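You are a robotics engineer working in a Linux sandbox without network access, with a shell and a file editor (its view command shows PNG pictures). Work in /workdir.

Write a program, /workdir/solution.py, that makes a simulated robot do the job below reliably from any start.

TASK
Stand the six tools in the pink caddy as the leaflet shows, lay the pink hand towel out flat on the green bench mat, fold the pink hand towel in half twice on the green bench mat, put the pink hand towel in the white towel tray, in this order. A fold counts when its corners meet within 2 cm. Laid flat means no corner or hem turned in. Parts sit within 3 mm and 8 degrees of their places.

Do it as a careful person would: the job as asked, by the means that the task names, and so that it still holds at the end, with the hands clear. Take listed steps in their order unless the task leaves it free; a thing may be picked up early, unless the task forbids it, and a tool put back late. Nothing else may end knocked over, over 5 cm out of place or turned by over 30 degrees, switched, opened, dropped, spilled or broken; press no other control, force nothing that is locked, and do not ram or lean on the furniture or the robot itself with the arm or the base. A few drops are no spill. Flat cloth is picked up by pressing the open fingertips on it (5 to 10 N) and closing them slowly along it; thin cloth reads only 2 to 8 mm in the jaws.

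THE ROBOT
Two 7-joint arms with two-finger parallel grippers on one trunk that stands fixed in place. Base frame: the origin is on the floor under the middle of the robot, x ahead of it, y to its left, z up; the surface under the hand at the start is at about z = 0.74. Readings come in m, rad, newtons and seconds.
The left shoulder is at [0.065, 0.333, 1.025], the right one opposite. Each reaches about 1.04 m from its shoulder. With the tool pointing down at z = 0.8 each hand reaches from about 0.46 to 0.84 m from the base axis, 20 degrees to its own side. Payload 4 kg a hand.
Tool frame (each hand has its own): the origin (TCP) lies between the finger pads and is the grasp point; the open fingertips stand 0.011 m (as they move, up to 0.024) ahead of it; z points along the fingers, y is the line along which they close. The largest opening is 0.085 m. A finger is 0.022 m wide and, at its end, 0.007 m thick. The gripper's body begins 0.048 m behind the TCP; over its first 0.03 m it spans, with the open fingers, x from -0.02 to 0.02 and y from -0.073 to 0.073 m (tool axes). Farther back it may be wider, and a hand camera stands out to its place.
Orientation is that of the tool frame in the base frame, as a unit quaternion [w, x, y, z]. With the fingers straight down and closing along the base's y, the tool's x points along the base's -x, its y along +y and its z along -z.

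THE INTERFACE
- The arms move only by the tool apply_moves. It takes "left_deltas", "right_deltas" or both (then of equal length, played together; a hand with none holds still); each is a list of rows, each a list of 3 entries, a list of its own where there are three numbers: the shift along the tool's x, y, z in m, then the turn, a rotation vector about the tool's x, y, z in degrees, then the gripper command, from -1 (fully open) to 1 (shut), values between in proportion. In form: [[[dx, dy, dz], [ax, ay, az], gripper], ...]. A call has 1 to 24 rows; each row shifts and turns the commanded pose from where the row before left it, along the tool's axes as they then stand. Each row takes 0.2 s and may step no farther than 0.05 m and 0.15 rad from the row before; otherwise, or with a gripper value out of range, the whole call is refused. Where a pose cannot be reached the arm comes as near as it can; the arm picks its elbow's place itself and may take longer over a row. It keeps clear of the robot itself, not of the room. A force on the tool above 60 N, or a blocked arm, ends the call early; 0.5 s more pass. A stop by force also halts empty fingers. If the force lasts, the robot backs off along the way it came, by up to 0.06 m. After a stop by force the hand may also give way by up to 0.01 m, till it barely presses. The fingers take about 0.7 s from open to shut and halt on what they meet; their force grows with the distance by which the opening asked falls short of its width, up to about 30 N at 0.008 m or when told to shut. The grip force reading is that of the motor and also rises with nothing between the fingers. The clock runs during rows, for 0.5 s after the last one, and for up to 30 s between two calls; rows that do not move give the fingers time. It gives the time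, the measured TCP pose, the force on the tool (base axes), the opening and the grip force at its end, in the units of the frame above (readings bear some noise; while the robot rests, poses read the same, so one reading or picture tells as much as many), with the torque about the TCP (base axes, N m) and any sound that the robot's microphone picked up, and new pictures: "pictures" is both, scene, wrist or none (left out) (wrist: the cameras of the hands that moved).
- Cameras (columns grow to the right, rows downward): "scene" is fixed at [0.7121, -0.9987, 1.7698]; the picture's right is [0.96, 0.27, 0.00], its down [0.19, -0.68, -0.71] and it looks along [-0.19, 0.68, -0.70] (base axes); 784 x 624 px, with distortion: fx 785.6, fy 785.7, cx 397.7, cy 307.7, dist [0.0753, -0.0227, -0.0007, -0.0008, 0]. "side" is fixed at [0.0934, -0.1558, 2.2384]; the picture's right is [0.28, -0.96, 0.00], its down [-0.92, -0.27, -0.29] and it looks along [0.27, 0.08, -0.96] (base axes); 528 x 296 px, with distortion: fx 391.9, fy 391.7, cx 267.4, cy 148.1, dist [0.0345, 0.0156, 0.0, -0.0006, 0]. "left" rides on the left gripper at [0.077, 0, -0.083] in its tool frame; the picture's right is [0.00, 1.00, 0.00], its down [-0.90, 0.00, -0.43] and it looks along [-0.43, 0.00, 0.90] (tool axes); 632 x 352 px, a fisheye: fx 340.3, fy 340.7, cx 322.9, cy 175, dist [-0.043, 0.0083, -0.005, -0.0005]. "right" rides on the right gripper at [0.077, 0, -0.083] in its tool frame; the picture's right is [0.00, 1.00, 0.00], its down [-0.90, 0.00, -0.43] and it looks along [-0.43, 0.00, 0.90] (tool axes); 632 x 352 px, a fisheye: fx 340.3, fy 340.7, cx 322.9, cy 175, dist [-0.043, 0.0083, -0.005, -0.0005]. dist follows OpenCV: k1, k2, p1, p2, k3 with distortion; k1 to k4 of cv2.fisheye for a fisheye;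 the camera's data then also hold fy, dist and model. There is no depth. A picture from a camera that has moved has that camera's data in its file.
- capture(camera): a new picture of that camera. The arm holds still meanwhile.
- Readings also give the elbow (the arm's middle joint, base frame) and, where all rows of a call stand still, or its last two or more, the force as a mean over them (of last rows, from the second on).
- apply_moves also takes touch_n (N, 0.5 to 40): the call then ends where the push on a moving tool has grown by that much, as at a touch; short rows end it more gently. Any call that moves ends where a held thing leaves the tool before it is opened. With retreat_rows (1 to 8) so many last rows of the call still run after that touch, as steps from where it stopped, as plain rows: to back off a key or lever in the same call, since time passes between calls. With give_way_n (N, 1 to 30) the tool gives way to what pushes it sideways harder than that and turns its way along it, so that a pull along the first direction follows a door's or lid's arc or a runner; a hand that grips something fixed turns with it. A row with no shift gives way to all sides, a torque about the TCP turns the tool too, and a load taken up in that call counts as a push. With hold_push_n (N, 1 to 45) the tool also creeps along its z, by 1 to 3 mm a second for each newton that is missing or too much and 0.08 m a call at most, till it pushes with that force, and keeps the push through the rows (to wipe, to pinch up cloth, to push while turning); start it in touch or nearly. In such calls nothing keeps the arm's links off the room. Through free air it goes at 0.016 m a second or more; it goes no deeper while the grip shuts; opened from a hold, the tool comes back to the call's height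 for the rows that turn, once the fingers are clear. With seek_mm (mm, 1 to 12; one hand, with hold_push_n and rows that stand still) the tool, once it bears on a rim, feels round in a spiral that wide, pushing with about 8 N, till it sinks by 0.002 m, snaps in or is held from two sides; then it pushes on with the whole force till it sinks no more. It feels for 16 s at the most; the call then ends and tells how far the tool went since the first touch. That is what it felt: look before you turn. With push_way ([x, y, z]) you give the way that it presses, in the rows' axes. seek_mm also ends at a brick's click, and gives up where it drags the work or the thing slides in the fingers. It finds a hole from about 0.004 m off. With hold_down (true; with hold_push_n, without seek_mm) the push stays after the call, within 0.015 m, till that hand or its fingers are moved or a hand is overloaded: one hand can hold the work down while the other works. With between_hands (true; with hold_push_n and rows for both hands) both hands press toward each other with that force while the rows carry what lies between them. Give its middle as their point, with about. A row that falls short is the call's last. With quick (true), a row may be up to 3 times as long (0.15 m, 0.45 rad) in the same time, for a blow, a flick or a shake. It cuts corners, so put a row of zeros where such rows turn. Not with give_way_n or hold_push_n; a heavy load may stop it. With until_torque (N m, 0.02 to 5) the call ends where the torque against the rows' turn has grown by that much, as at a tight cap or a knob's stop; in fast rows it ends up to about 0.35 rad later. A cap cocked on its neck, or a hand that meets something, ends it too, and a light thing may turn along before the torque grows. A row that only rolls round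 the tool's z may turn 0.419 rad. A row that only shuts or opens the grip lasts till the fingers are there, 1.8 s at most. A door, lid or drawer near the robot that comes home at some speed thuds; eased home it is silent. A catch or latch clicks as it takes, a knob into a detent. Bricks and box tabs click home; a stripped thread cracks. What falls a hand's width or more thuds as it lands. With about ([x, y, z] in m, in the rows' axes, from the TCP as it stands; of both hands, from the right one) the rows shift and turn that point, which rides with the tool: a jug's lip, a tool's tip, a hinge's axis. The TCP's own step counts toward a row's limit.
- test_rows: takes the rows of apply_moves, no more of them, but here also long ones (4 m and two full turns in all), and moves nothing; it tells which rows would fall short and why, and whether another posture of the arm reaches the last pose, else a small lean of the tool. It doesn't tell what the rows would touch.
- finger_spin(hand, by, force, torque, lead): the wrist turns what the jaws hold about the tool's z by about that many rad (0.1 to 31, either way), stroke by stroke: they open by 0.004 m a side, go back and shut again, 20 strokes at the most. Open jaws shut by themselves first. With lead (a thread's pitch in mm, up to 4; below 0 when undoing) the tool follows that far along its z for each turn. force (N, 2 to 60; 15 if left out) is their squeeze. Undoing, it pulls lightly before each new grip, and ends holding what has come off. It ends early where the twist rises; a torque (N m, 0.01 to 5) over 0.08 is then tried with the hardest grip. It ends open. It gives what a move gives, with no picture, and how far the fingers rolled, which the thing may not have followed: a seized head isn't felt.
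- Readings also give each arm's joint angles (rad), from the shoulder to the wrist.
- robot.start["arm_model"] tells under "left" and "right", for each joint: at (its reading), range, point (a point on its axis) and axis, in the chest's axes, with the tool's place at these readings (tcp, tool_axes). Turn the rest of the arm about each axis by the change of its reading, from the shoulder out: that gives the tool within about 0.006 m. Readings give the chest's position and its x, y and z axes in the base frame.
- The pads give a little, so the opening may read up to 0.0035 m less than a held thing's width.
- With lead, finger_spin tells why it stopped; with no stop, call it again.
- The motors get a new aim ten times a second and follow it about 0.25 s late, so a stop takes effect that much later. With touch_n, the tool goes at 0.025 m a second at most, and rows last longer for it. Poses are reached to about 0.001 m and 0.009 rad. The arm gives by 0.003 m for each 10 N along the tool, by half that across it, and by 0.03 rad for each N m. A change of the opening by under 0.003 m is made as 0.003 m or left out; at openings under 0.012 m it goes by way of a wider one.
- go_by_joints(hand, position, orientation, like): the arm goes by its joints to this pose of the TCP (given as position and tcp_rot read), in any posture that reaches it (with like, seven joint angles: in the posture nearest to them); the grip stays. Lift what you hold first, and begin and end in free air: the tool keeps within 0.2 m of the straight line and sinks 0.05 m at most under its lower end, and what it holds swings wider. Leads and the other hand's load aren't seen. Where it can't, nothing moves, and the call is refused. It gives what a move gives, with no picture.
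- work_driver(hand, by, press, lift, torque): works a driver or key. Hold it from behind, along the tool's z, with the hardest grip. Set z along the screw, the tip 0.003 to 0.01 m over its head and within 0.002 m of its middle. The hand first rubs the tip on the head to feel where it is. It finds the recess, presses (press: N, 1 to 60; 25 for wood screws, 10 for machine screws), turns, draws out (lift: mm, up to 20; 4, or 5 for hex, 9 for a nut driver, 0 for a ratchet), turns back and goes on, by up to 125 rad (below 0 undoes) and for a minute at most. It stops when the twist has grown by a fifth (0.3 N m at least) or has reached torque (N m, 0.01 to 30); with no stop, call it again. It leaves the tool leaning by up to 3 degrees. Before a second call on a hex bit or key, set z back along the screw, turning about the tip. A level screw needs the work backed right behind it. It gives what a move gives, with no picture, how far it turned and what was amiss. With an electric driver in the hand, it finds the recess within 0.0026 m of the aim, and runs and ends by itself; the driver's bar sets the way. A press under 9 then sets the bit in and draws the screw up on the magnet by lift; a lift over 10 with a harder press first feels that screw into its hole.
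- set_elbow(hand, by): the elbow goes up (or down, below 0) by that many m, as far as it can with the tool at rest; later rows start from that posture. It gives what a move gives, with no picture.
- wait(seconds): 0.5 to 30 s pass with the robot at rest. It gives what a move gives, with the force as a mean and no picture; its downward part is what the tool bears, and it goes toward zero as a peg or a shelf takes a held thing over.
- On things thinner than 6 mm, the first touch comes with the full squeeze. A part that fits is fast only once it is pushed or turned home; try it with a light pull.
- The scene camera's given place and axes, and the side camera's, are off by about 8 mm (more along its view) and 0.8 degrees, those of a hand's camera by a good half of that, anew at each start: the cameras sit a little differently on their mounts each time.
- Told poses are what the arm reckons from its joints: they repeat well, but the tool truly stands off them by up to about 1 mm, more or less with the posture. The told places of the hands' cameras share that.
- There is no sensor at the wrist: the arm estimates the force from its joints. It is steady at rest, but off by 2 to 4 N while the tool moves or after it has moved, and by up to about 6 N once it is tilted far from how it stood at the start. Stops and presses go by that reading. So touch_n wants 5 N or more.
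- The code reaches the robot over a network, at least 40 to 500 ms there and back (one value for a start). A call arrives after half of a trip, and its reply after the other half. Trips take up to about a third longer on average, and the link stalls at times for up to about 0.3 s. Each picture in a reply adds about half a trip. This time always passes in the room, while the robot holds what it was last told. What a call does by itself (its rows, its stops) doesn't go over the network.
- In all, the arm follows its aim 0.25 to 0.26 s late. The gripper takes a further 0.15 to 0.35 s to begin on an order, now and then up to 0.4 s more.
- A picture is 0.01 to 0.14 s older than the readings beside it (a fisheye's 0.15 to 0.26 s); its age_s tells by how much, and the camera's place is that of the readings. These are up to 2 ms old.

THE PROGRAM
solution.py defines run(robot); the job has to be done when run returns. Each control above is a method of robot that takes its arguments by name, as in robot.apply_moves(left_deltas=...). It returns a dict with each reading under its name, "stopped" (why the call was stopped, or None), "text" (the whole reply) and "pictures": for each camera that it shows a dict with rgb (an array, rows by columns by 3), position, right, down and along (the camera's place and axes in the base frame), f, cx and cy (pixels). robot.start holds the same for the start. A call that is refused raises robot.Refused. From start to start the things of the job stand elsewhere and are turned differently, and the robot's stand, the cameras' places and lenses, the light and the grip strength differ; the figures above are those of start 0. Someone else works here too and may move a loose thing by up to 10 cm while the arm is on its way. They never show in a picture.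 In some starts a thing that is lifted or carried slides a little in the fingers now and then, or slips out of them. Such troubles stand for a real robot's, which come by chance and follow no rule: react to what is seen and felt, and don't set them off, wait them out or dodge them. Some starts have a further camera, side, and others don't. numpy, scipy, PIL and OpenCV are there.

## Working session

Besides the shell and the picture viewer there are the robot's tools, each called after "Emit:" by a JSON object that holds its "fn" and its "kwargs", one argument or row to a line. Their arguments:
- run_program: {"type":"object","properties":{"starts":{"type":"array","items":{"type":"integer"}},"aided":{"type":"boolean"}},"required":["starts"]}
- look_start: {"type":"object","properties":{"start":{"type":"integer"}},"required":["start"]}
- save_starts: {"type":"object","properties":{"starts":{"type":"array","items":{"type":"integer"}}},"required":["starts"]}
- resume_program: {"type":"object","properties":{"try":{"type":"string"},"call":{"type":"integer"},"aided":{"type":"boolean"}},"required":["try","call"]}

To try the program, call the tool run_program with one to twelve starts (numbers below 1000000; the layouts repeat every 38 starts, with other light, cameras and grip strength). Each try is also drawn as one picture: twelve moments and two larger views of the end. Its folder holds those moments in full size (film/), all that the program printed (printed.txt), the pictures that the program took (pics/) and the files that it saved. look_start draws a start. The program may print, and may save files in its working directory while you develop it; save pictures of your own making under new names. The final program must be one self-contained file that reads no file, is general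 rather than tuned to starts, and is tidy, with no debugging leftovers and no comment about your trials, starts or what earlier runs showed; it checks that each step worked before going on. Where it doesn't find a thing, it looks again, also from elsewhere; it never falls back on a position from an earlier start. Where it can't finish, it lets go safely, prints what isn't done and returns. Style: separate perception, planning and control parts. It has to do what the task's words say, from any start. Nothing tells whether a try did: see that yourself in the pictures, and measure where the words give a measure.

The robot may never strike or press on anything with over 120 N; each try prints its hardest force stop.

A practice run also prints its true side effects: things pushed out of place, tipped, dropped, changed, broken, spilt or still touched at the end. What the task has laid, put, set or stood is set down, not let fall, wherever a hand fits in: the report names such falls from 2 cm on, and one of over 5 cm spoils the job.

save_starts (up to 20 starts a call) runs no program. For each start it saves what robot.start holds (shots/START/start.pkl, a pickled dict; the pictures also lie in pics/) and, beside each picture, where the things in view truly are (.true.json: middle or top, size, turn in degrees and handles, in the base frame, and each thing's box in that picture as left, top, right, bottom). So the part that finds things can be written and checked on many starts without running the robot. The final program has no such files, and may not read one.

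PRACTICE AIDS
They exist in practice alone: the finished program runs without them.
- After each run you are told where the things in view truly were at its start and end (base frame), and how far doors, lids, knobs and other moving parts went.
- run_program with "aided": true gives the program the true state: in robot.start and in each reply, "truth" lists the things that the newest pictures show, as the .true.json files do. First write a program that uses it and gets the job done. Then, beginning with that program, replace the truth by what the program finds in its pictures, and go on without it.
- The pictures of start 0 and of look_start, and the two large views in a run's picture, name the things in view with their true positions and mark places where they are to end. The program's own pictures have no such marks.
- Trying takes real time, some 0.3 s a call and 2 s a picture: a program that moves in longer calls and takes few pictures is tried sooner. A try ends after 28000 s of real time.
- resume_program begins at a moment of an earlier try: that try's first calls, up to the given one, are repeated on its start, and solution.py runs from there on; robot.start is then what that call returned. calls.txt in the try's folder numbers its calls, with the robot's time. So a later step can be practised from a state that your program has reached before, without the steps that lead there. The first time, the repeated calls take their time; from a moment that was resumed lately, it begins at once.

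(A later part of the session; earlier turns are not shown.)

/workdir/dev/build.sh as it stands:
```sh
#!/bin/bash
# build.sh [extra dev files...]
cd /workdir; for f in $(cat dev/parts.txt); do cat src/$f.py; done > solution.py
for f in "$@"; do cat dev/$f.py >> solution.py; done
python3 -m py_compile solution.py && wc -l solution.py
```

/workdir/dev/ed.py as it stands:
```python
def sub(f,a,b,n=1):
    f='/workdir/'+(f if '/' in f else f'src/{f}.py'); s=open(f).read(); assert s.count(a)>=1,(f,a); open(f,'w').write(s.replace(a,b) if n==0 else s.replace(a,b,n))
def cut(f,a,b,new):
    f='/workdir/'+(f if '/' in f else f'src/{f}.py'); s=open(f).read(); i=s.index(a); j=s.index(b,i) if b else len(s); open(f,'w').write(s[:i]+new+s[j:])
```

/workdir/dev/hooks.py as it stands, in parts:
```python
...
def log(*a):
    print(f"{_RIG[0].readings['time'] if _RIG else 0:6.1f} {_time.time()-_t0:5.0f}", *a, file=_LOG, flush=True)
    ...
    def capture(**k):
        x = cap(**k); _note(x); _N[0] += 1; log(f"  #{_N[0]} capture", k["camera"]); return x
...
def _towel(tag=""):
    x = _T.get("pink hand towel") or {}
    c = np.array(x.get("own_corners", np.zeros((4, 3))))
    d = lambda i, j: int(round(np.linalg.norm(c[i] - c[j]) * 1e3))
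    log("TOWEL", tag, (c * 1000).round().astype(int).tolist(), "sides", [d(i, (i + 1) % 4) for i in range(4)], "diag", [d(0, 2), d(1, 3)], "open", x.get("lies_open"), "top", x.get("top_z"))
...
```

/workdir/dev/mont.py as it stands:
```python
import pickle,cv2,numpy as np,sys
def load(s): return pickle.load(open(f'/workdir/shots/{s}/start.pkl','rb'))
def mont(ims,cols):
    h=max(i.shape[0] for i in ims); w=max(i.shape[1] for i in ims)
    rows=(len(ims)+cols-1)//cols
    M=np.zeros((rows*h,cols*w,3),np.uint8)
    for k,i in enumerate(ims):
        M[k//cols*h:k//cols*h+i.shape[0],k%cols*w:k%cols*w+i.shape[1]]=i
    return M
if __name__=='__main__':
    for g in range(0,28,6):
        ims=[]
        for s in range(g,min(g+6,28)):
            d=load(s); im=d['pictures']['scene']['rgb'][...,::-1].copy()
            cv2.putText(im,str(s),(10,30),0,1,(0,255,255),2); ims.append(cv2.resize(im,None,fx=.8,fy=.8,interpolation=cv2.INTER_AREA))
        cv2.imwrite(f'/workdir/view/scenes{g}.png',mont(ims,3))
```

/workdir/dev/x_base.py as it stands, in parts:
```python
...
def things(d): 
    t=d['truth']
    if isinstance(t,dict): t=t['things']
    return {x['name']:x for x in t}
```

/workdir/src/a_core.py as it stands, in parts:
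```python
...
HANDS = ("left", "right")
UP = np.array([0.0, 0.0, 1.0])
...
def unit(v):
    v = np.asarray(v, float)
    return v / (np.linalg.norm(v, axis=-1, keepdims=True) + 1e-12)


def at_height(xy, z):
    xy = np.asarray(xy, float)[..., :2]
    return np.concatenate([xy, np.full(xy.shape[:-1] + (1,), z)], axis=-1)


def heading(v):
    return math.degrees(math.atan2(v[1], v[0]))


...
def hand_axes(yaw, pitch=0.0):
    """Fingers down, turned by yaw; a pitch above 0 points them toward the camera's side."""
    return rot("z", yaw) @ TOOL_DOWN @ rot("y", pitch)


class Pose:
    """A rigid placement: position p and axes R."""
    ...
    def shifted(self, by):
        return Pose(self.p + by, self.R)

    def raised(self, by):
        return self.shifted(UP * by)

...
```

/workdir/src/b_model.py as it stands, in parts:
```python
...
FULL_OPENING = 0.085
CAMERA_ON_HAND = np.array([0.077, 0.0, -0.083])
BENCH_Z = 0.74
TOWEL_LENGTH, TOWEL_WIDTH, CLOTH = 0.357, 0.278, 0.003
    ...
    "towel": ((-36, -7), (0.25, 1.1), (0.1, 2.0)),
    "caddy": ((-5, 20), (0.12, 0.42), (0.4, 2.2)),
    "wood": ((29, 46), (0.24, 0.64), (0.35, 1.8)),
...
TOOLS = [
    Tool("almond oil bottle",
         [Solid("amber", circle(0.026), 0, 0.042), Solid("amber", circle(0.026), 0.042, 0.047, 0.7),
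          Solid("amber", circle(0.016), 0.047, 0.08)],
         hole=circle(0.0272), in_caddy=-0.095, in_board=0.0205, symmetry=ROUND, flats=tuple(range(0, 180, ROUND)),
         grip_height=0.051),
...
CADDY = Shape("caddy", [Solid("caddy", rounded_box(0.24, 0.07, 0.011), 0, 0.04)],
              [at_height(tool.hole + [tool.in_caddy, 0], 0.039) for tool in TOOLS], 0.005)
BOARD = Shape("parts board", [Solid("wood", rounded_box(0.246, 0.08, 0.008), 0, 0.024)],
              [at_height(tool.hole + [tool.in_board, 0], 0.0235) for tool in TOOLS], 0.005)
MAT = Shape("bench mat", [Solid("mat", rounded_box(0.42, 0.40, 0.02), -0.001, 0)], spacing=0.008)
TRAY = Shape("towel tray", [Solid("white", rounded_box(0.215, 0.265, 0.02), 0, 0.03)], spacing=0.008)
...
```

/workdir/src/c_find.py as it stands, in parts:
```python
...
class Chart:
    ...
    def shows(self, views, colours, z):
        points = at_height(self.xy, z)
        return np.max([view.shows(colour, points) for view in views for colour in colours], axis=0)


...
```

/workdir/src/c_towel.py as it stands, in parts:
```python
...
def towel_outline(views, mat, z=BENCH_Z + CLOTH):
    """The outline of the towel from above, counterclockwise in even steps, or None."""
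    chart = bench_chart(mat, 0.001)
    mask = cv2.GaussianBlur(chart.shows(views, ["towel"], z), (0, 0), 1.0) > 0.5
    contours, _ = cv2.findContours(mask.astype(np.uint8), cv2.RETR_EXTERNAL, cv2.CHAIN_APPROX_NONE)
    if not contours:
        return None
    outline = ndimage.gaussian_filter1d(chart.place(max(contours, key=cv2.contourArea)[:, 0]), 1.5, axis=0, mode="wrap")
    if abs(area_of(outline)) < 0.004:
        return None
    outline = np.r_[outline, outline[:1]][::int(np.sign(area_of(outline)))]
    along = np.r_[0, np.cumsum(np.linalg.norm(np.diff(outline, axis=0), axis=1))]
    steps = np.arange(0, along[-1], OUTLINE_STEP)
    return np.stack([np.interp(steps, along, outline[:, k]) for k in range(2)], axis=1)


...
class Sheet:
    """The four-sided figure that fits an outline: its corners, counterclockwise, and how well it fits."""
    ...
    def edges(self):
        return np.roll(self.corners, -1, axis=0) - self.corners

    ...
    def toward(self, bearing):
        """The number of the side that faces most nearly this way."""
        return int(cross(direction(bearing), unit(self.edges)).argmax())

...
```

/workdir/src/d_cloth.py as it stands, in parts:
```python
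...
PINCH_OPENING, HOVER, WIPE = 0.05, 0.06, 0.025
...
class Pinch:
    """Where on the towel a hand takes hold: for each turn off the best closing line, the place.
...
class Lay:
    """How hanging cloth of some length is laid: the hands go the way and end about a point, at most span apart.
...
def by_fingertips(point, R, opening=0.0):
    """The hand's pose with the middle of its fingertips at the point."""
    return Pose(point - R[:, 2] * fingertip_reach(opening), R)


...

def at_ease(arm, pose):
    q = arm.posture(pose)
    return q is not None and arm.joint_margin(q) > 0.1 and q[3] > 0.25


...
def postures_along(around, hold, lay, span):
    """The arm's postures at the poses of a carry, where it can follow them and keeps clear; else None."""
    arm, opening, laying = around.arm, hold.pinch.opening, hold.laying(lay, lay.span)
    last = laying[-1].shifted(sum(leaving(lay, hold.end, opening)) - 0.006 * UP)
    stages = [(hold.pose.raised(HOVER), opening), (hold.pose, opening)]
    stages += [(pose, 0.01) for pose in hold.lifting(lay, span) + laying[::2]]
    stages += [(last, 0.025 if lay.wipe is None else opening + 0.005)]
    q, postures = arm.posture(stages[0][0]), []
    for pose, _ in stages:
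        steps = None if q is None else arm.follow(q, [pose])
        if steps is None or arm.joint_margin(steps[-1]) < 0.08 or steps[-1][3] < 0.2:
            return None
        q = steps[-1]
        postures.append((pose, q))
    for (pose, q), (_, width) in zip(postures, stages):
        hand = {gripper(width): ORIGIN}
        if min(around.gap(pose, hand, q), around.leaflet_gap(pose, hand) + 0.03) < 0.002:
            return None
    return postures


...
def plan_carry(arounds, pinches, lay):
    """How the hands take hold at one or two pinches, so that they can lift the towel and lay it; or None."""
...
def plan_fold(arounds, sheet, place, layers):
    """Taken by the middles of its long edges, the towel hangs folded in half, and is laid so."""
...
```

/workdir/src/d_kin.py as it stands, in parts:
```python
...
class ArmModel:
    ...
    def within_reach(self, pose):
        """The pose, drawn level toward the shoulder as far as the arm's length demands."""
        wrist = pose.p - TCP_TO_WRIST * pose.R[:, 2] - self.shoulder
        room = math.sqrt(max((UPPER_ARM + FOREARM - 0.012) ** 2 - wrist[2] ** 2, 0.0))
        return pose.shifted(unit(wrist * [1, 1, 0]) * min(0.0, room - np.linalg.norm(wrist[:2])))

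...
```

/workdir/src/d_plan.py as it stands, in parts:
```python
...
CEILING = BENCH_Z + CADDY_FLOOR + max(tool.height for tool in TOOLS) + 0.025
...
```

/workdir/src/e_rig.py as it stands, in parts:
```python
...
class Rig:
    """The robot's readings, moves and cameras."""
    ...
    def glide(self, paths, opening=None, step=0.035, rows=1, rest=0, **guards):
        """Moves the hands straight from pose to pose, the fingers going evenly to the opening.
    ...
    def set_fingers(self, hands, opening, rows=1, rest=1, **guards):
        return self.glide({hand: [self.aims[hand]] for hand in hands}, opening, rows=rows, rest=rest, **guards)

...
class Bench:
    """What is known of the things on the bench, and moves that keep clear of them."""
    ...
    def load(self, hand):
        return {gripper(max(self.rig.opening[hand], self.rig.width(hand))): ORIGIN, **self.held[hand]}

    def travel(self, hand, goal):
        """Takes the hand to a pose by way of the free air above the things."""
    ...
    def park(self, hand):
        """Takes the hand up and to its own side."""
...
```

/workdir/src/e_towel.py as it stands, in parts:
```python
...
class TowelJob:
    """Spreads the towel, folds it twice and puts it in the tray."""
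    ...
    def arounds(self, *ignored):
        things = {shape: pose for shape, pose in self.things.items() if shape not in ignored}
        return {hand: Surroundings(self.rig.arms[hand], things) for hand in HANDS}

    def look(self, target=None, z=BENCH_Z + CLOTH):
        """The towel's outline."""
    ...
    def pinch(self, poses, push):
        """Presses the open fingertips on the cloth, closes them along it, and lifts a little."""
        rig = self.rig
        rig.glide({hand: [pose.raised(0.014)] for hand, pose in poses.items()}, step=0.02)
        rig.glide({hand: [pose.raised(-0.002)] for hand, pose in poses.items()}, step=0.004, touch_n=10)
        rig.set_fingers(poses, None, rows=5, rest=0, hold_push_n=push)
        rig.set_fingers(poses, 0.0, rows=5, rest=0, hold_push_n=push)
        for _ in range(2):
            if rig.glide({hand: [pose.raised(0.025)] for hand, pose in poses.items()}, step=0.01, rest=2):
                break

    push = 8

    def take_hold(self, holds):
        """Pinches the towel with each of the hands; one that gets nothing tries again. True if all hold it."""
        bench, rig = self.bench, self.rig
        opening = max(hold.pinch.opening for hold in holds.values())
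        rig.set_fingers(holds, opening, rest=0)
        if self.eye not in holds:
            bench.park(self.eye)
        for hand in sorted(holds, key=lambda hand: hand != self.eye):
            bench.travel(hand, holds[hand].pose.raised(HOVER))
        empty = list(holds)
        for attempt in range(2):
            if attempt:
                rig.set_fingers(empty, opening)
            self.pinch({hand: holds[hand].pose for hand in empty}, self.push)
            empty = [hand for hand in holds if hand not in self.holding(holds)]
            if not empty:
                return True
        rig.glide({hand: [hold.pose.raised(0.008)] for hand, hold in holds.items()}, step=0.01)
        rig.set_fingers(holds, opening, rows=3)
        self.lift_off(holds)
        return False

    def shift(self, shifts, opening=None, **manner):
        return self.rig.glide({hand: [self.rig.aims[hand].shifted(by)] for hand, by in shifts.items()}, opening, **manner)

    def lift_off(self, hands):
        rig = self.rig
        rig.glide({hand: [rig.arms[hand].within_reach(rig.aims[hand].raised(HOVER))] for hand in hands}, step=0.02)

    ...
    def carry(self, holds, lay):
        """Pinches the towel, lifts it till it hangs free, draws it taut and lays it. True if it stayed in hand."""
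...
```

```bash
cd /workdir && python3 - <<'E'
exec(open('dev/ed.py').read())
sub('b_model','''    "caddy": ((-5''','''    "washed-out towel": ((-62, -22), (0.1, 0.34), (0.9, 2.0)),
    "caddy": ((-5''')
sub('c_towel','chart.shows(views, ["towel"], z)','chart.shows(views, ["towel", "washed-out towel"], z)')
E
cat > dev/res.py <<'E'

import os as _os, json as _json
_RUN = int(_os.path.basename(_os.getcwd())[:3])
def resumed(robot, src):
    d = _pk.load(open(src, "rb")); log("keys", "arm_model" in robot.start)
    rig = Rig(robot); bench = Bench(rig)
    rig.mount_errors["left"], rig.greys["left"] = d["view"][1], d["view"][2]
    shapes = {s.name: s for s in [MAT, TRAY, CADDY, BOARD] + TOOLS}
    for n, P in d["things"].items(): bench.things[shapes[n]] = Pose(*P)
    job = TowelJob(bench); job.place = d["place"]
    return job, Sheet(d["outline"])
def side_look(job, point, way):
    """camera looks at the point from the bearing 'way'"""
    for pitch, out in ((-25, 0.0),):
        R = hand_axes(way + 180, pitch); look = R @ np.array([-0.43, 0, 0.9])
        pose = Pose(at_height(point, BENCH_Z) - look * 0.19 - R @ CAMERA_ON_HAND, R)
        job.rig.set_fingers(["left"], FULL_OPENING, rest=0)
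        try: job.bench.travel("left", pose); job.rig.look("left")
        except Setback: pass
E
cat > dev/x1.py <<'E'

def run(robot):
    job, sheet = resumed(robot, "/workdir/runs/014_start0/d060_towel.pkl")
    holds, lay = plan_fold(job.arounds(), sheet, job.place, 2)
    if _RUN == 16: lay.drag = 0.11
    job.carry(holds, lay)
    sheet = Sheet(job.look(z=BENCH_Z + 3 * CLOTH))
    k = sheet.toward(0)
    side_look(job, sheet.corners[k] + sheet.edges[k] / 2, 0)
E
dev/build.sh hooks film res x1; ls runs | tail -3
```

```text
2281 solution.py
014_start88
014_start90
014_start99
```

Emit:
{"fn": "resume_program", "kwargs": {
  "try": "014_start0",
  "call": 60,
  "aided": true
}}

```text
start 0: the program ran to its end; ended at 211 s after 25 calls; force stops 1, the hardest at 60 N; side effects: none; picture: runs/015_start0/film.png
truly, at the start (base frame, m): manicure caddy middle [0.533, 0.343, 0.76], turned -109.0 degrees; almond oil bottle middle [0.381, 0.247, 0.784], turned -99.0 degrees; shine block middle [0.368, 0.167, 0.789], turned -99.0 degrees; glass nail file middle [0.375, 0.206, 0.806], turned -99.0 degrees; dusting brush middle [0.293, 0.296, 0.789], turned 137.0 degrees; corrector pen middle [0.39, 0.287, 0.8], turned -99.0 degrees; balm stick middle [0.395, 0.327, 0.781], turned -99.0 degrees; pink hand towel middle [0.462, -0.126, 0.759], its own corners [[0.44, -0.096, 0.743], [0.394, -0.217, 0.743], [0.635, -0.175, 0.743], [0.504, 0.025, 0.745]], 44% lying open; green bench mat top [0.488, -0.07, 0.74], turned -90.0 degrees; towel tray top [0.527, -0.32, 0.744], turned -100.0 degrees; left manicure caddy parts board middle [0.385, 0.267, 0.752], turned -99.0 degrees; white towel tray middle [0.527, -0.32, 0.755], turned -100.0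 degrees
truly, at the end (base frame, m): manicure caddy middle [0.533, 0.343, 0.76], turned -109.0 degrees; almond oil bottle middle [0.381, 0.247, 0.784], turned -99.0 degrees; shine block middle [0.368, 0.167, 0.789], turned -99.0 degrees; glass nail file middle [0.375, 0.206, 0.806], turned -99.0 degrees; dusting brush middle [0.293, 0.296, 0.789], turned 137.0 degrees; corrector pen middle [0.39, 0.287, 0.8], turned -99.0 degrees; balm stick middle [0.395, 0.327, 0.781], turned -99.0 degrees; pink hand towel middle [0.468, -0.049, 0.752], its own corners [[0.549, 0.023, 0.748], [0.545, 0.018, 0.743], [0.561, -0.014, 0.743], [0.557, 0.02, 0.76]], 29% lying open; green bench mat top [0.488, -0.07, 0.74], turned -90.0 degrees; towel tray top [0.527, -0.32, 0.744], turned -100.0 degrees; white towel tray middle [0.527, -0.32, 0.755], turned -100.0 degrees
```

Emit:
{"fn": "resume_program", "kwargs": {
  "try": "014_start0",
  "call": 60,
  "aided": true
}}

```text
start 0: the program ran to its end; ended at 212 s after 25 calls; force stops 0; side effects: none; picture: runs/016_start0/film.png
truly, at the start (base frame, m): manicure caddy middle [0.533, 0.343, 0.76], turned -109.0 degrees; almond oil bottle middle [0.381, 0.247, 0.784], turned -99.0 degrees; shine block middle [0.368, 0.167, 0.789], turned -99.0 degrees; glass nail file middle [0.375, 0.206, 0.806], turned -99.0 degrees; dusting brush middle [0.293, 0.296, 0.789], turned 137.0 degrees; corrector pen middle [0.39, 0.287, 0.8], turned -99.0 degrees; balm stick middle [0.395, 0.327, 0.781], turned -99.0 degrees; pink hand towel middle [0.462, -0.126, 0.759], its own corners [[0.44, -0.096, 0.743], [0.394, -0.217, 0.743], [0.635, -0.175, 0.743], [0.504, 0.025, 0.745]], 44% lying open; green bench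 mat top [0.488, -0.07, 0.74], turned -90.0 degrees; towel tray top [0.527, -0.32, 0.744], turned -100.0 degrees; left manicure caddy parts board middle [0.385, 0.267, 0.752], turned -99.0 degrees; white towel tray middle [0.527, -0.32, 0.755], turned -100.0 degrees
truly, at the end (base frame, m): manicure caddy middle [0.533, 0.343, 0.76], turned -109.0 degrees; almond oil bottle middle [0.381, 0.247, 0.784], turned -99.0 degrees; shine block middle [0.368, 0.167, 0.789], turned -99.0 degrees; glass nail file middle [0.375, 0.206, 0.806], turned -99.0 degrees; dusting brush middle [0.293, 0.296, 0.789], turned 137.0 degrees; corrector pen middle [0.39, 0.287, 0.8], turned -99.0 degrees; balm stick middle [0.395, 0.327, 0.781], turned -99.0 degrees; pink hand towel middle [0.468, -0.046, 0.752], its own corners [[0.547, 0.026, 0.75], [0.544, 0.022, 0.743], [0.561, -0.004, 0.743], [0.556, 0.023, 0.762]], 29% lying open; green bench mat top [0.488, -0.07, 0.74], turned -90.0 degrees; towel tray top [0.527, -0.32, 0.744], turned -100.0 degrees; white towel tray middle [0.527, -0.32, 0.755], turned -100.0 degrees
```

```bash
cd /workdir; grep -h "TOWEL\|keys\|stopped" runs/01[56]_start0/log.txt | cut -c1-330; python3 - <<'E'
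import cv2,glob,numpy as np
ims=[cv2.resize(cv2.imread(sorted(glob.glob(f'runs/{r}_start0/pics/*_left.png'))[-1])[70:260,110:540],None,fx=3,fy=3,interpolation=cv2.INTER_CUBIC) for r in('015','016')]
cv2.imwrite('view/v.png',np.vstack(ims))
E
```

```text
   0.0   327 keys True
 185.1   415 TOWEL hang [[545, 116, 754], [545, 90, 753], [556, 83, 761], [551, 131, 767]] sides [26, 15, 49, 21] diag [35, 44] open 0.11 top 0.898
 188.7   439 TOWEL laid [[549, 49, 748], [545, 43, 743], [560, 11, 743], [557, 44, 760]] sides [9, 35, 37, 15] diag [40, 21] open 0.25 top 0.775
 209.3   505 TOWEL look [[549, 23, 748], [545, 18, 743], [561, -14, 743], [557, 20, 760]] sides [8, 36, 38, 15] diag [39, 21] open 0.29 top 0.772
   0.0     0 keys True
 186.3    83 TOWEL hang [[543, 174, 754], [546, 146, 754], [557, 141, 763], [552, 188, 769]] sides [28, 15, 48, 22] diag [37, 45] open 0.09 top 0.898
 190.3   104 TOWEL laid [[549, 48, 751], [545, 43, 743], [561, 17, 743], [558, 43, 762]] sides [10, 31, 32, 15] diag [34, 23] open 0.25 top 0.775
 210.3   156 TOWEL look [[547, 26, 750], [544, 22, 743], [561, -4, 743], [556, 23, 762]] sides [9, 31, 33, 15] diag [34, 22] open 0.29 top 0.771
```

View /workdir/view/v.png

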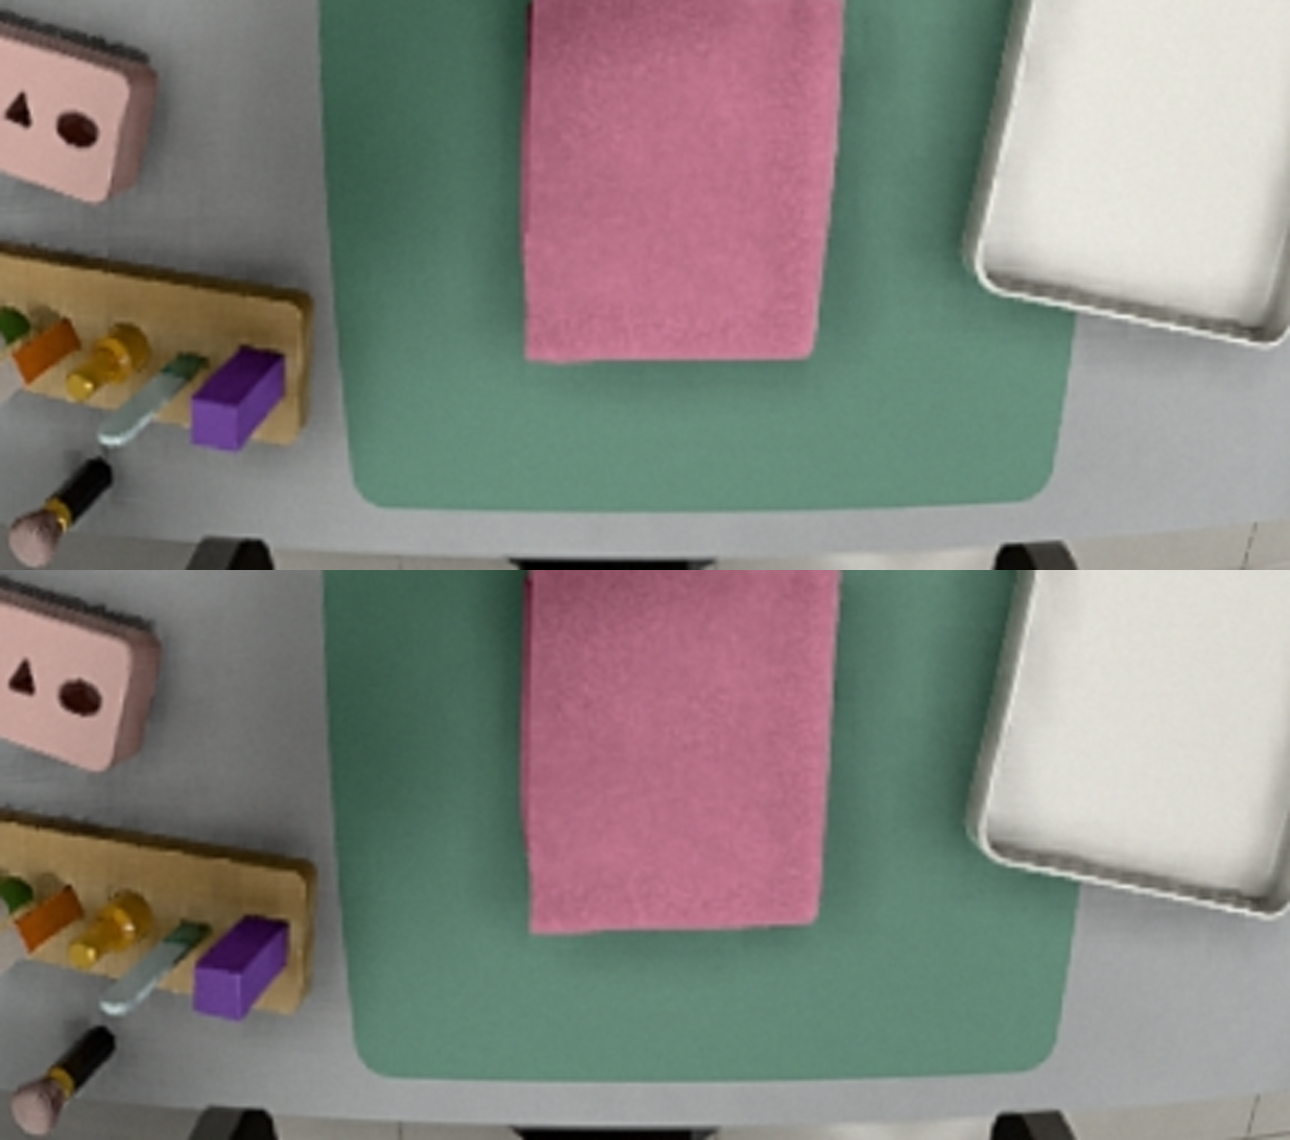

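```bash
cd /workdir && cat > dev/x1.py <<'E'

def turnover(job, sheet, way, a=0.033, opening=0.05, release=0, short=0.008, h=0.028, layers=2, inset=0.02):
    rig = job.rig
    k = sheet.toward(way + 180); c0, c1 = sheet.corners[k], sheet.corners[(k + 1) % 4]; d0, d1 = sheet.corners[k - 1], sheet.corners[(k + 2) % 4]
    e = unit(c1 - c0); u = unit(d0 + d1 - c0 - c1); way = heading(u)
    P = [c0 + inset * e + a * u, c1 - inset * e + a * u]; s = a + opening / 2
    E = [d0 + inset * e - (s + short) * u, d1 - inset * e - (s + short) * u]
    pinches = [Pinch(way, {0: p}, layers, opening) for p in P]
    holds, lay = plan_carry(job.arounds(), pinches, Lay(np.mean(E, axis=0), way, 0.07, np.linalg.norm(P[0] - P[1]), 0.0))
    log("CARRY way", way, "end", np.mean([d0, d1], axis=0), "drag")
    rig.set_fingers(holds, opening, rest=0)
    for hand in HANDS: job.bench.travel(hand, holds[hand].pose.raised(HOVER))
    U = at_height(u, 0)
    rig.glide({n: [H.pose.raised(0.014)] for n, H in holds.items()}, step=0.02)
    rig.glide({n: [H.pose.raised(-0.002)] for n, H in holds.items()}, step=0.004, touch_n=10)
    rig.set_fingers(holds, None, rows=5, rest=0, hold_push_n=8)
    job.shift(dict.fromkeys(holds, U * opening / 2), 0.0, rows=8, rest=2, hold_push_n=8)
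    _towel("pinched")
    paths = {}
    for n, H in holds.items():
        i = int(np.argmin([np.linalg.norm(H.pinch.point - p) for p in P])); p0 = P[i] + opening / 2 * u; r = np.linalg.norm(E[i] - p0) / 2
        paths[n] = [by_fingertips(at_height(p0 + (E[i] - p0) * (1 - math.cos(t)) / 2, BENCH_Z + 0.008 + (h - 0.008) * t / math.pi + 0.75 * r * math.sin(t)), H.pose.R) for t in np.radians(np.linspace(20, 180, 9))]
    rig.glide(paths, step=0.015)
    if release == 0:
        rig.set_fingers(holds, 0.025, rows=2, rest=2)
        job.shift(dict.fromkeys(holds, 0.03 * U), step=0.008)
        job.shift(dict.fromkeys(holds, 0.015 * (U + UP)), step=0.008)
    elif release == 1:
        job.shift(dict.fromkeys(holds, 0.03 * U), 0.085, rows=6, rest=2)
    rig.robot.capture(camera="scene")
    job.lift_off(holds)
    rig.robot.capture(camera="scene"); _towel("free")
def run(robot):
    job, sheet = resumed(robot, "/workdir/runs/014_start0/d060_towel.pkl")
    _FILM[0] = True
    turnover(job, sheet, -90, release=_RUN - 17)
    sheet = Sheet(job.look(z=BENCH_Z + 3 * CLOTH))
E
dev/build.sh hooks film res x1
```

```text
2309 solution.py
```

Emit:
{"fn": "resume_program", "kwargs": {
  "try": "014_start0",
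  "call": 60,
  "aided": true
}}

```text
start 0: the program crashed; ended at 166 s after 3 calls; force stops 0; side effects: none; picture: runs/017_start0/film.png
truly, at the start (base frame, m): manicure caddy middle [0.533, 0.343, 0.76], turned -109.0 degrees; almond oil bottle middle [0.381, 0.247, 0.784], turned -99.0 degrees; shine block middle [0.368, 0.167, 0.789], turned -99.0 degrees; glass nail file middle [0.375, 0.206, 0.806], turned -99.0 degrees; dusting brush middle [0.293, 0.296, 0.789], turned 137.0 degrees; corrector pen middle [0.39, 0.287, 0.8], turned -99.0 degrees; balm stick middle [0.395, 0.327, 0.781], turned -99.0 degrees; pink hand towel middle [0.462, -0.126, 0.759], its own corners [[0.44, -0.096, 0.743], [0.394, -0.217, 0.743], [0.635, -0.175, 0.743], [0.504, 0.025, 0.745]], 44% lying open; green bench mat top [0.488, -0.07, 0.74], turned -90.0 degrees; towel tray top [0.527, -0.32, 0.744], turned -100.0 degrees; left manicure caddy parts board middle [0.385, 0.267, 0.752], turned -99.0 degrees; white towel tray middle [0.527, -0.32, 0.755], turned -100.0 degrees
truly, at the end (base frame, m): manicure caddy middle [0.533, 0.343, 0.76], turned -109.0 degrees; almond oil bottle middle [0.381, 0.247, 0.784], turned -99.0 degrees; shine block middle [0.368, 0.167, 0.789], turned -99.0 degrees; glass nail file middle [0.375, 0.206, 0.806], turned -99.0 degrees; dusting brush middle [0.293, 0.296, 0.789], turned 137.0 degrees; corrector pen middle [0.39, 0.287, 0.8], turned -99.0 degrees; balm stick middle [0.395, 0.327, 0.781], turned -99.0 degrees; pink hand towel middle [0.465, -0.033, 0.747], its own corners [[0.542, 0.107, 0.743], [0.541, -0.17, 0.743], [0.555, -0.171, 0.748], [0.551, 0.108, 0.753]], 51% lying open; green bench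 mat top [0.488, -0.07, 0.74], turned -90.0 degrees; towel tray top [0.527, -0.32, 0.744], turned -100.0 degrees; left manicure caddy parts board middle [0.385, 0.267, 0.752], turned -99.0 degrees; white towel tray middle [0.527, -0.32, 0.755], turned -100.0 degrees; manicure caddy leaflet middle [0.824, -0.155, 0.873], turned -88.0 degrees
Traceback (most recent call last):
  File "solution.py", line 2308, in run
    turnover(job, sheet, -90, release=_RUN - 17)
    ~~~~~~~~^^^^^^^^^^^^^^^^^^^^^^^^^^^^^^^^^^^^
  File "solution.py", line 2284, in turnover
    for hand in HANDS: job.bench.travel(hand, holds[hand].pose.raised(HOVER))
                       ~~~~~~~~~~~~~~~~^^^^^^^^^^^^^^^^^^^^^^^^^^^^^^^^^^^^^^
  File "solution.py", line 1694, in travel
    raise NoWay(f"the {hand} hand has no clear way")
<run_path>.NoWay: the right hand has no clear way
```

Emit:
{"fn": "resume_program", "kwargs": {
  "try": "014_start0",
  "call": 60,
  "aided": true
}}

```text
start 0: the program crashed; ended at 166 s after 3 calls; force stops 0; side effects: none; picture: runs/018_start0/film.png
truly, at the start (base frame, m): manicure caddy middle [0.533, 0.343, 0.76], turned -109.0 degrees; almond oil bottle middle [0.381, 0.247, 0.784], turned -99.0 degrees; shine block middle [0.368, 0.167, 0.789], turned -99.0 degrees; glass nail file middle [0.375, 0.206, 0.806], turned -99.0 degrees; dusting brush middle [0.293, 0.296, 0.789], turned 137.0 degrees; corrector pen middle [0.39, 0.287, 0.8], turned -99.0 degrees; balm stick middle [0.395, 0.327, 0.781], turned -99.0 degrees; pink hand towel middle [0.462, -0.126, 0.759], its own corners [[0.44, -0.096, 0.743], [0.394, -0.217, 0.743], [0.635, -0.175, 0.743], [0.504, 0.025, 0.745]], 44% lying open; green bench mat top [0.488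, -0.07, 0.74], turned -90.0 degrees; towel tray top [0.527, -0.32, 0.744], turned -100.0 degrees; left manicure caddy parts board middle [0.385, 0.267, 0.752], turned -99.0 degrees; white towel tray middle [0.527, -0.32, 0.755], turned -100.0 degrees
truly, at the end (base frame, m): manicure caddy middle [0.533, 0.343, 0.76], turned -109.0 degrees; almond oil bottle middle [0.381, 0.247, 0.784], turned -99.0 degrees; shine block middle [0.368, 0.167, 0.789], turned -99.0 degrees; glass nail file middle [0.375, 0.206, 0.806], turned -99.0 degrees; dusting brush middle [0.293, 0.296, 0.789], turned 137.0 degrees; corrector pen middle [0.39, 0.287, 0.8], turned -99.0 degrees; balm stick middle [0.395, 0.327, 0.781], turned -99.0 degrees; pink hand towel middle [0.465, -0.033, 0.747], its own corners [[0.542, 0.107, 0.743], [0.541, -0.17, 0.743], [0.555, -0.171, 0.748], [0.551, 0.108, 0.753]], 51% lying open; green bench mat top [0.488, -0.07, 0.74], turned -90.0 degrees; towel tray top [0.527, -0.32, 0.744], turned -100.0 degrees; left manicure caddy parts board middle [0.385, 0.267, 0.752], turned -99.0 degrees; white towel tray middle [0.527, -0.32, 0.755], turned -100.0 degrees; manicure caddy leaflet middle [0.824, -0.155, 0.873], turned -88.0 degrees
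Traceback (most recent call last):
  File "solution.py", line 2308, in run
    turnover(job, sheet, -90, release=_RUN - 17)
    ~~~~~~~~^^^^^^^^^^^^^^^^^^^^^^^^^^^^^^^^^^^^
  File "solution.py", line 2284, in turnover
    for hand in HANDS: job.bench.travel(hand, holds[hand].pose.raised(HOVER))
                       ~~~~~~~~~~~~~~~~^^^^^^^^^^^^^^^^^^^^^^^^^^^^^^^^^^^^^^
  File "solution.py", line 1694, in travel
    raise NoWay(f"the {hand} hand has no clear way")
<run_path>.NoWay: the right hand has no clear way
```

```bash
cd /workdir && cat src/d_kin.py; sed -n 1,175p src/d_plan.py
```

```text
# ======================================================================================
# Planning
# ======================================================================================

class ArmModel:
    """Kinematics of one arm, from the model that the robot tells at the start."""

    def __init__(self, start, hand):
        model, chest = start["arm_model"][hand], np.array(start["chest position"])
        self.home = np.array(model["at"])
        self.limits = np.array(model["range"])
        self.points = np.array(model["point"]) + chest
        self.axes = unit(model["axis"])
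        self.cross = [np.cross(np.eye(3), axis) for axis in self.axes]
        u, _, v = np.linalg.svd(np.array(model["tool_axes"]).T)
        self.tool = Pose(np.array(model["tcp"]) + chest, u @ v)
        self.shoulder = self.points[1]
        self.mirror = -np.sign(self.axes[0][2])

    def forward(self, q):
        """The tool's pose, and each joint's place and axis."""
        R, t = np.eye(3), np.zeros(3)
        points, axes = np.zeros((7, 3)), np.zeros((7, 3))
        for i, (angle, K) in enumerate(zip(q - self.home, self.cross)):
            points[i], axes[i] = R @ self.points[i] + t, R @ self.axes[i]
            R = R + R @ (math.sin(angle) * K + (1 - math.cos(angle)) * K @ K)
            t = points[i] - R @ self.points[i]
        return Pose(t, R) @ self.tool, points, axes

    def refine(self, pose, q, locked=()):
        """Joint angles near q that reach the pose, or None."""
        q = np.array(q, float)
        for _ in range(25):
            now, points, axes = self.forward(q)
            error = np.r_[pose.p - now.p, 0.3 * now.R @ now.turn_to(pose)]
            if np.linalg.norm(error) < 5e-4:
                return q
            J = np.vstack([np.cross(axes, now.p - points).T, 0.3 * axes.T])
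            J[:, list(locked)] = 0
            step = J.T @ np.linalg.solve(J @ J.T + 1e-4 * np.eye(6), error)
            q += step * min(1.0, 0.6 / (np.abs(step).max() + 1e-9))
        return None

    def posture(self, pose, swing=0.0):
        """The elbow-up posture for a pose (swing above 0 moves the elbow inward), or None."""
        wrist = pose.p - TCP_TO_WRIST * pose.R[:, 2] - self.shoulder
        span = np.linalg.norm(wrist)
        if not 0.245 < span < UPPER_ARM + FOREARM - 0.004:
            return None
        bend = math.acos((span ** 2 - UPPER_ARM ** 2 - FOREARM ** 2) / (2 * UPPER_ARM * FOREARM))
        lean = math.acos(wrist[2] / span) - math.asin(FOREARM * math.sin(bend) / span)
        q = np.array([-self.mirror * math.atan2(wrist[1], wrist[0]), lean, swing, bend, 0.0,
                      max(0.4, math.pi - lean - bend), 0.0])
        now, _, axes = self.forward(q)
        x_now, x_goal = now.R[:, 0], pose.R[:, 0]
        q[6] = math.atan2(np.cross(x_now, x_goal) @ axes[6], x_now @ x_goal)
        q = self.refine(pose, q, locked=[2])
        if q is None:
            return None
        q[[4, 6]] = wrap(q[[4, 6]], 2 * math.pi)
        return q if self.joint_margin(q) > 0.03 else None

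    def within_reach(self, pose):
        """The pose, drawn level toward the shoulder as far as the arm's length demands."""
        wrist = pose.p - TCP_TO_WRIST * pose.R[:, 2] - self.shoulder
        room = math.sqrt(max((UPPER_ARM + FOREARM - 0.012) ** 2 - wrist[2] ** 2, 0.0))
        return pose.shifted(unit(wrist * [1, 1, 0]) * min(0.0, room - np.linalg.norm(wrist[:2])))

    def balls(self, q):
        """Centres and radii of balls that cover the arm down to the gripper."""
        tool, points, _ = self.forward(q)
        knots = np.array([points[1], points[3], points[5], tool.to_world([0, 0, -0.2])])
        along = np.linspace(0, 3, 19)
        centres = np.stack([np.interp(along, range(4), knots[:, k]) for k in range(3)], axis=1)
        return centres, np.interp(along, [0, 0.3, 0.7, 1, 1.3, 1.7, 2, 2.5, 3],
                                  [0.075, 0.055, 0.055, 0.075, 0.052, 0.05, 0.068, 0.052, 0.047])

    def joint_margin(self, q):
        return float(np.minimum(q - self.limits[:, 0], self.limits[:, 1] - q).min())

    def follow(self, q, poses):
        """The postures that the arm takes along straight moves through the poses, or None."""
        postures, now = [], self.forward(q)[0]
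        for goal in poses:
            count = steps_between(now, goal, 0.06, 0.3)
            for i in range(count):
                q = self.refine(now.toward(goal, (i + 1) / count), q)
                if q is None or self.joint_margin(q) < 0.03:
                    return None
                postures.append(q)
            now = goal
        return postures


def steps_between(a, b, shift, turn):
    return max(1, math.ceil(np.linalg.norm(b.p - a.p) / shift), math.ceil(np.linalg.norm(a.turn_to(b)) / turn))



# ---------------------------------------------------------------- keeping clear

AMPLE = 0.03
CEILING = BENCH_Z + CADDY_FLOOR + max(tool.height for tool in TOOLS) + 0.025
ORIGIN = Pose(np.zeros(3))


def lowest(load, pose):
    """The height of the lowest point of a load (shapes with their poses in the hand's frame)."""
    return min((pose @ place).to_world(shape.wireframe)[:, 2].min() for shape, place in load.items())


def gap_between(shape, pose, other, other_pose):
    """The least distance between two things, up to AMPLE."""
    relative = other_pose.inverse() @ pose
    points = relative.to_world(shape.wireframe)
    low, high = other.wireframe.min(axis=0) - 0.05, other.wireframe.max(axis=0) + 0.05
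    points = points[((points > low) & (points < high)).all(axis=1)]
    if not len(points):
        return AMPLE
    return min(AMPLE, other.gaps(points).min(), shape.gaps(relative.to_local(other.wireframe)).min())


class Surroundings:
    """What one arm has to keep clear of: things, furniture and the other arm."""

    def __init__(self, arm, things, other_arm=None, other_joints=None):
        self.arm, self.mat, self.things = arm, things[MAT], without(things)
        self.other_balls = other_arm and other_arm.balls(other_joints)
        self.other_hand = other_arm and other_arm.forward(other_joints)[0]

    def fixed_gap(self, points, radii=0.0):
        return min((FURNITURE.gaps(self.mat.to_local(points)) - radii).min(), (ROBOT_STAND.gaps(points) - radii).min())

    def gap(self, pose, load, q=None, ignore=()):
        """The least distance from the hand and its load, and with q from the arm, to anything."""
        gaps = [AMPLE]
        for shape, place in load.items():
            gaps.append(self.fixed_gap((pose @ place).to_world(shape.wireframe)))
            gaps += [gap_between(shape, pose @ place, *thing) for thing in self.things.items() if thing[0] not in ignore]
            if self.other_hand:
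                gaps.append(gap_between(shape, pose @ place, gripper(FULL_OPENING), self.other_hand))
        if q is not None:
            centres, radii = self.arm.balls(q)
            gaps.append(self.fixed_gap(centres[4:], radii[4:]))
            if self.other_balls:
                gaps.append(gap_of_balls((centres, radii), self.other_balls))
        return min(gaps)

    def leaflet_gap(self, pose, load):
        return min(LEAFLET_SPACE.gaps(self.mat.to_local((pose @ place).to_world(shape.wireframe))).min()
                   for shape, place in load.items())

    def ascent(self, pose, load, extra=0.0):
        """Poses that lead from this one up to where the hand and its load pass over everything."""
        rise = CEILING + extra - lowest(load, pose)
        heights = np.linspace(0, rise, math.ceil(rise / 0.025) + 1)[1:] if rise > 0.005 else []
        return [self.arm.within_reach(pose.raised(height)) for height in heights]


def gap_of_balls(first, second):
    distances = np.linalg.norm(first[0][:, None] - second[0][None], axis=-1)
    return (distances - first[1][:, None] - second[1][None]).min()


@dataclass
class Route:
    """Straight moves up, a swing of the joints (or a straight move) to above the goal, straight moves down."""
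    up: list
    over: Pose
    posture: np.ndarray
    down: list
    gap: float
    straight: bool


def plan_route(around, start, q, goal, load):
    """The clearest way from the start, with the joints at q, to the goal; None if there is none."""
    arm, best = around.arm, None
    for swing, extra in itertools.product((0.0, 0.5, -0.5), (0.0, 0.04, 0.1)):
        up, down = around.ascent(start, load, extra), ([goal] + around.ascent(goal, load, extra))[::-1]
        lifted, posture = [q] + (arm.follow(q, up) or []), arm.posture(down[0], swing)
        if posture is None or arm.follow(posture, down[1:]) is None:
            continue
        count = math.ceil(np.abs(posture - lifted[-1]).max() / 0.15) + 2
        gap = AMPLE
        for q_now in np.linspace(lifted[-1], posture, count)[1:]:
            pose = arm.forward(q_now)[0]
            gap = min(gap, around.gap(pose, load, q_now), lowest(load, pose) - BENCH_Z - 0.05,
                      max(around.leaflet_gap(pose, load), 0.0) + 0.008)
        if best is None or gap > best.gap + 0.003:
            best = Route(up, down[0], posture, down[1:], gap, np.abs(posture - lifted[-1]).max() < 0.25)
        if gap > 0.012:
            break
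    return best


def plan_journey(around, start, q, goal, load):
    """A clear route to the goal, or two by way of the open air over the mat; else None."""
    def clear(route):
        return route is not None and route.gap > 0.002

    direct = plan_route(around, start, q, goal, load)
    if clear(direct):
        return [direct]
    side = np.sign(around.arm.shoulder[1])
    for y, x, share in itertools.product((0.2, 0.05), (-0.05, 0.05), (0.0, 1.0)):
        stop = Pose(around.mat.p + [x, side * y, 0.3], start.toward(goal, share).R)
        first = plan_route(around, start, q, stop, load)
        second = plan_route(around, first.over, first.posture, goal, load) if clear(first) else None
        if clear(second):
            return [first, second]
    return None


def plan_look(around, target, yaw, height, pitch=0.0):
    """A hand pose from which its camera sees the target from so high, clear of the fingers."""
    load = {gripper(FULL_OPENING): ORIGIN}
    toward_middle = unit(around.mat.p + [-0.1, 0.1, 0] - at_height(target, BENCH_Z))
    for retreat, lean in itertools.product((0.0, 0.04, 0.08, 0.14, 0.22), (0, 10, -10, 20)):
        R = hand_axes(yaw, pitch + lean)
        ray = R @ rot("y", -17) @ UP
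        pose = Pose(at_height(target, BENCH_Z) + ray * height / ray[2] - R @ CAMERA_ON_HAND + retreat * toward_middle, R)
        pose = pose.raised(max(0.0, CEILING - lowest(load, pose)))
        q = around.arm.posture(pose)
        if q is not None and around.arm.joint_margin(q) > 0.1 and q[3] > 0.3:
            if min(around.gap(pose, load, q), around.leaflet_gap(pose, load) + 0.01) > 0.02:
                return pose
    return None


# ---------------------------------------------------------------- gripping and standing tools

PLAY, PAD_LENGTH = 0.014, 0.025
BEST_MERIT = 0.02


@dataclass
class Grip:
    """The hand's turn and pitch against a tool, and how far from its foot the fingertips end."""
    turn: float
    pitch: float
    height: float

    def span(self, tool, length):
        """How far the tool reaches along the fingers' line, over that length from the fingertips up."""
        pieces = [solid for solid in tool.solids if solid.z1 > self.height and solid.z0 < self.height + length]
        return np.concatenate([solid.corners[:, :2] @ hand_axes(self.turn)[:2, 1] for solid in pieces])

    def width(self, tool):
        return np.ptp(self.span(tool, PAD_LENGTH))

    def opening(self, tool):
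        """The opening with which the fingers come and go."""
        return np.ptp(self.span(tool, tool.height)) + PLAY

    def on(self, tool, pose):
        """The hand's pose for this grip on the tool."""
        R, span, width = hand_axes(self.turn, self.pitch), self.span(tool, PAD_LENGTH), self.width(tool)
        tips = np.array([[x, y, fingertip_reach(width)] for x in (-0.011, 0.011) for y in (-width / 2, width / 2)])
        hand = pose @ Pose(R[:, 1] * (span.max() + span.min()) / 2 + UP * (self.height - (tips @ R[2]).min()), R)
        return hand.raised(max(0.0, BENCH_Z + 0.001 - hand.to_world(tips)[:, 2].min()))


def approach_merit(around, pose, opening, plumb, watched, carried=None):
    """How good it is to come down to this pose: room on the way, and a free view of the watched points.

    The last stretch, as long as plumb, has to be straight down. None if the pose will not do.
    """
    arm, hand = around.arm, gripper(opening)
    q = arm.posture(pose)
    if q is None or arm.joint_margin(q) < 0.12 or pose.R[2, 2] > -0.25:
        return None
```

```bash
cd /workdir && cat dev/t12.py | head -30; cat dev/lib.py | head -30; tail -8 runs/017_start0/log.txt | cut -c1-250; grep -B6 SETBACK runs/014_start88/log.txt | cut -c1-250
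```

```text
exec(open('/workdir/dev/L.py').read())
def poly(c):
    c=at_height(c,0); return points_along(c,np.roll(c,-1,0),0.002)[0][:,:2]
def desc(p): return 'NONE' if p is None else ' '.join(f"{h[0]}{wrap(H.pose.yaw+180):.0f}c{H.cost:.1f}" for h,H in p[0].items())+f" w{p[1].way:.0f} d{p[1].drag} e{(p[1].end-pl[0])@direction(p[1].way):.2f}"
for s in (map(int,sys.argv[1:]) if sys.argv[1:] else range(28)):
    T=truth(s); W=true_world(T); D=load(s); A={h:ArmModel(D,h) for h in HANDS}; t0=time.time()
    for t in TOOLS: W[t]=socket(t,CADDY,W[CADDY])
    ar={h:Surroundings(A[h],W) for h in HANDS}; pl=plan_spread_place(W)
    R=rot('z',pl[1])[:2,:2]; sq=poly(pl[0]+box(.357,.278)@R.T)
    out=[desc(plan_spreading(ar,sq,pl,False)),desc(plan_spreading(ar,sq,pl,True)),desc(plan_fold(ar,Sheet(sq),pl,1))]
    p2=plan_fold(ar,Sheet(poly(pl[0]+box(.18,.278)@R.T)),pl,2); out+=[desc(p2)]
    ar={h:Surroundings(A[h],{k:v for k,v in W.items() if k is not TRAY}) for h in HANDS}
    out+=[desc(plan_stowing(ar,Sheet(poly(pl[0]+box(.18,.14)@R.T)),p2[1].way if p2 else -90,W[TRAY]))]
    print(s,(pl[0]-W[MAT].p[:2]).round(3),pl[1],' | '.join(out),f"{time.time()-t0:.0f}s",flush=True)
import json,glob,pickle,sys,os,time
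sys.path.insert(0,'/workdir/dev')
for _f in open('/workdir/dev/parts.txt').read().split(): exec(compile(open(f'/workdir/src/{_f}.py').read(),_f,'exec'))
from mont import mont,load
from tab import truth
np.set_printoptions(precision=4,suppress=True,linewidth=200)
def rundir(run): return glob.glob(f'/workdir/runs/{run}')[0]
def readpic(f):
    d=json.load(open(f[:-4]+'.json')); d['rgb']=cv2.imread(f)[...,::-1].copy(); d['file']=f; return d
def pic(run,name): return readpic(f'{rundir(run)}/pics/{name}.png')
def pics(run,cam): return [readpic(f) for f in sorted(glob.glob(f'{rundir(run)}/pics/*_{cam}.png'))]
def ortho(v,o,ax,ay,w,h,res):
    g=np.array(o)+np.arange(w)[None,:,None]*res*np.array(ax)+np.arange(h)[:,None,None]*res*np.array(ay)
    uv=v.project(g).astype(np.float32); return cv2.remap(v.rgb,uv[...,0],uv[...,1],cv2.INTER_LINEAR)
def save(ims,cols=1,name='v'):
    if not isinstance(ims,list): ims=[ims]
    cv2.imwrite(f'/workdir/view/{name}.png',mont([i[...,::-1] for i in ims],cols))
 166.1     9 route gap -0.003647648309428708
 166.1    10 route gap -0.003647648309428708
 166.1    10 route gap -0.003647648309428708
 166.1    11 route gap -0.003647648309428708
 166.1    11 route gap -0.003647648309428708
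 166.1    12 route gap -0.007123386224550277
 166.1    12 route gap -0.003647648309428708
 166.1    12 SETBACK the right hand has no clear way
 295.3   603 route gap -0.04156937544402749
 295.3   604 route gap -0.027281724548942305
 295.3   604 route gap -0.023504011591658998
 295.3   604 route gap -0.02717737595160091
 295.3   604 route gap None
 295.3   605 route gap -0.01246631675542361
 295.3   605 SETBACK the right hand has no clear way
```

```bash
cd /workdir && python3 - <<'E'
exec(open('dev/ed.py').read())
sub('e_towel','''        if self.eye not in holds:
            bench.park(self.eye)
        for hand in sorted(holds, key=lambda hand: hand != self.eye):
            bench.travel(hand, holds[hand].pose.raised(HOVER))
''','''        self.approach(holds)
''')
sub('e_towel','''        bench, rig = self.bench, self.rig
        opening = max''','''        rig = self.rig
        opening = max''')
sub('e_towel','''    push = 8
''','''    def approach(self, holds):
        """Brings the hands over their pinches; two of them come the last part together, each from its own side."""
        bench, arms = self.bench, self.rig.arms
        if self.eye not in holds:
            bench.park(self.eye)
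        for hand in sorted(holds, key=lambda hand: hand != self.eye):
            aside = [0, 0.08 * np.sign(arms[hand].shoulder[1]) * (len(holds) - 1), 0]
            bench.travel(hand, arms[hand].within_reach(above(arms[hand], holds[hand].pose).shifted(aside)))
        self.rig.glide({hand: [above(arms[hand], hold.pose), hold.pose.raised(HOVER)] for hand, hold in holds.items()})

    push = 8
''')
sub('d_cloth','''def at_ease(''','''def above(arm, pose):
    """The pose raised over all things."""
    return arm.within_reach(pose.raised(CEILING + 0.03 - pose.p[2]))


def at_ease(''')
sub('d_cloth','''    stages = [(hold.pose.raised(HOVER), opening), (hold.pose, opening)]''','''    stages = [(pose, opening) for pose in (above(arm, hold.pose), hold.pose.raised(HOVER), hold.pose)]''')
sub('dev/x1.py','''    for hand in HANDS: job.bench.travel(hand, holds[hand].pose.raised(HOVER))''','''    job.approach(holds)''')
sub('dev/x1.py','_RUN - 17','_RUN - 19')
E
dev/build.sh hooks film res x1
```

```text
2321 solution.py
```

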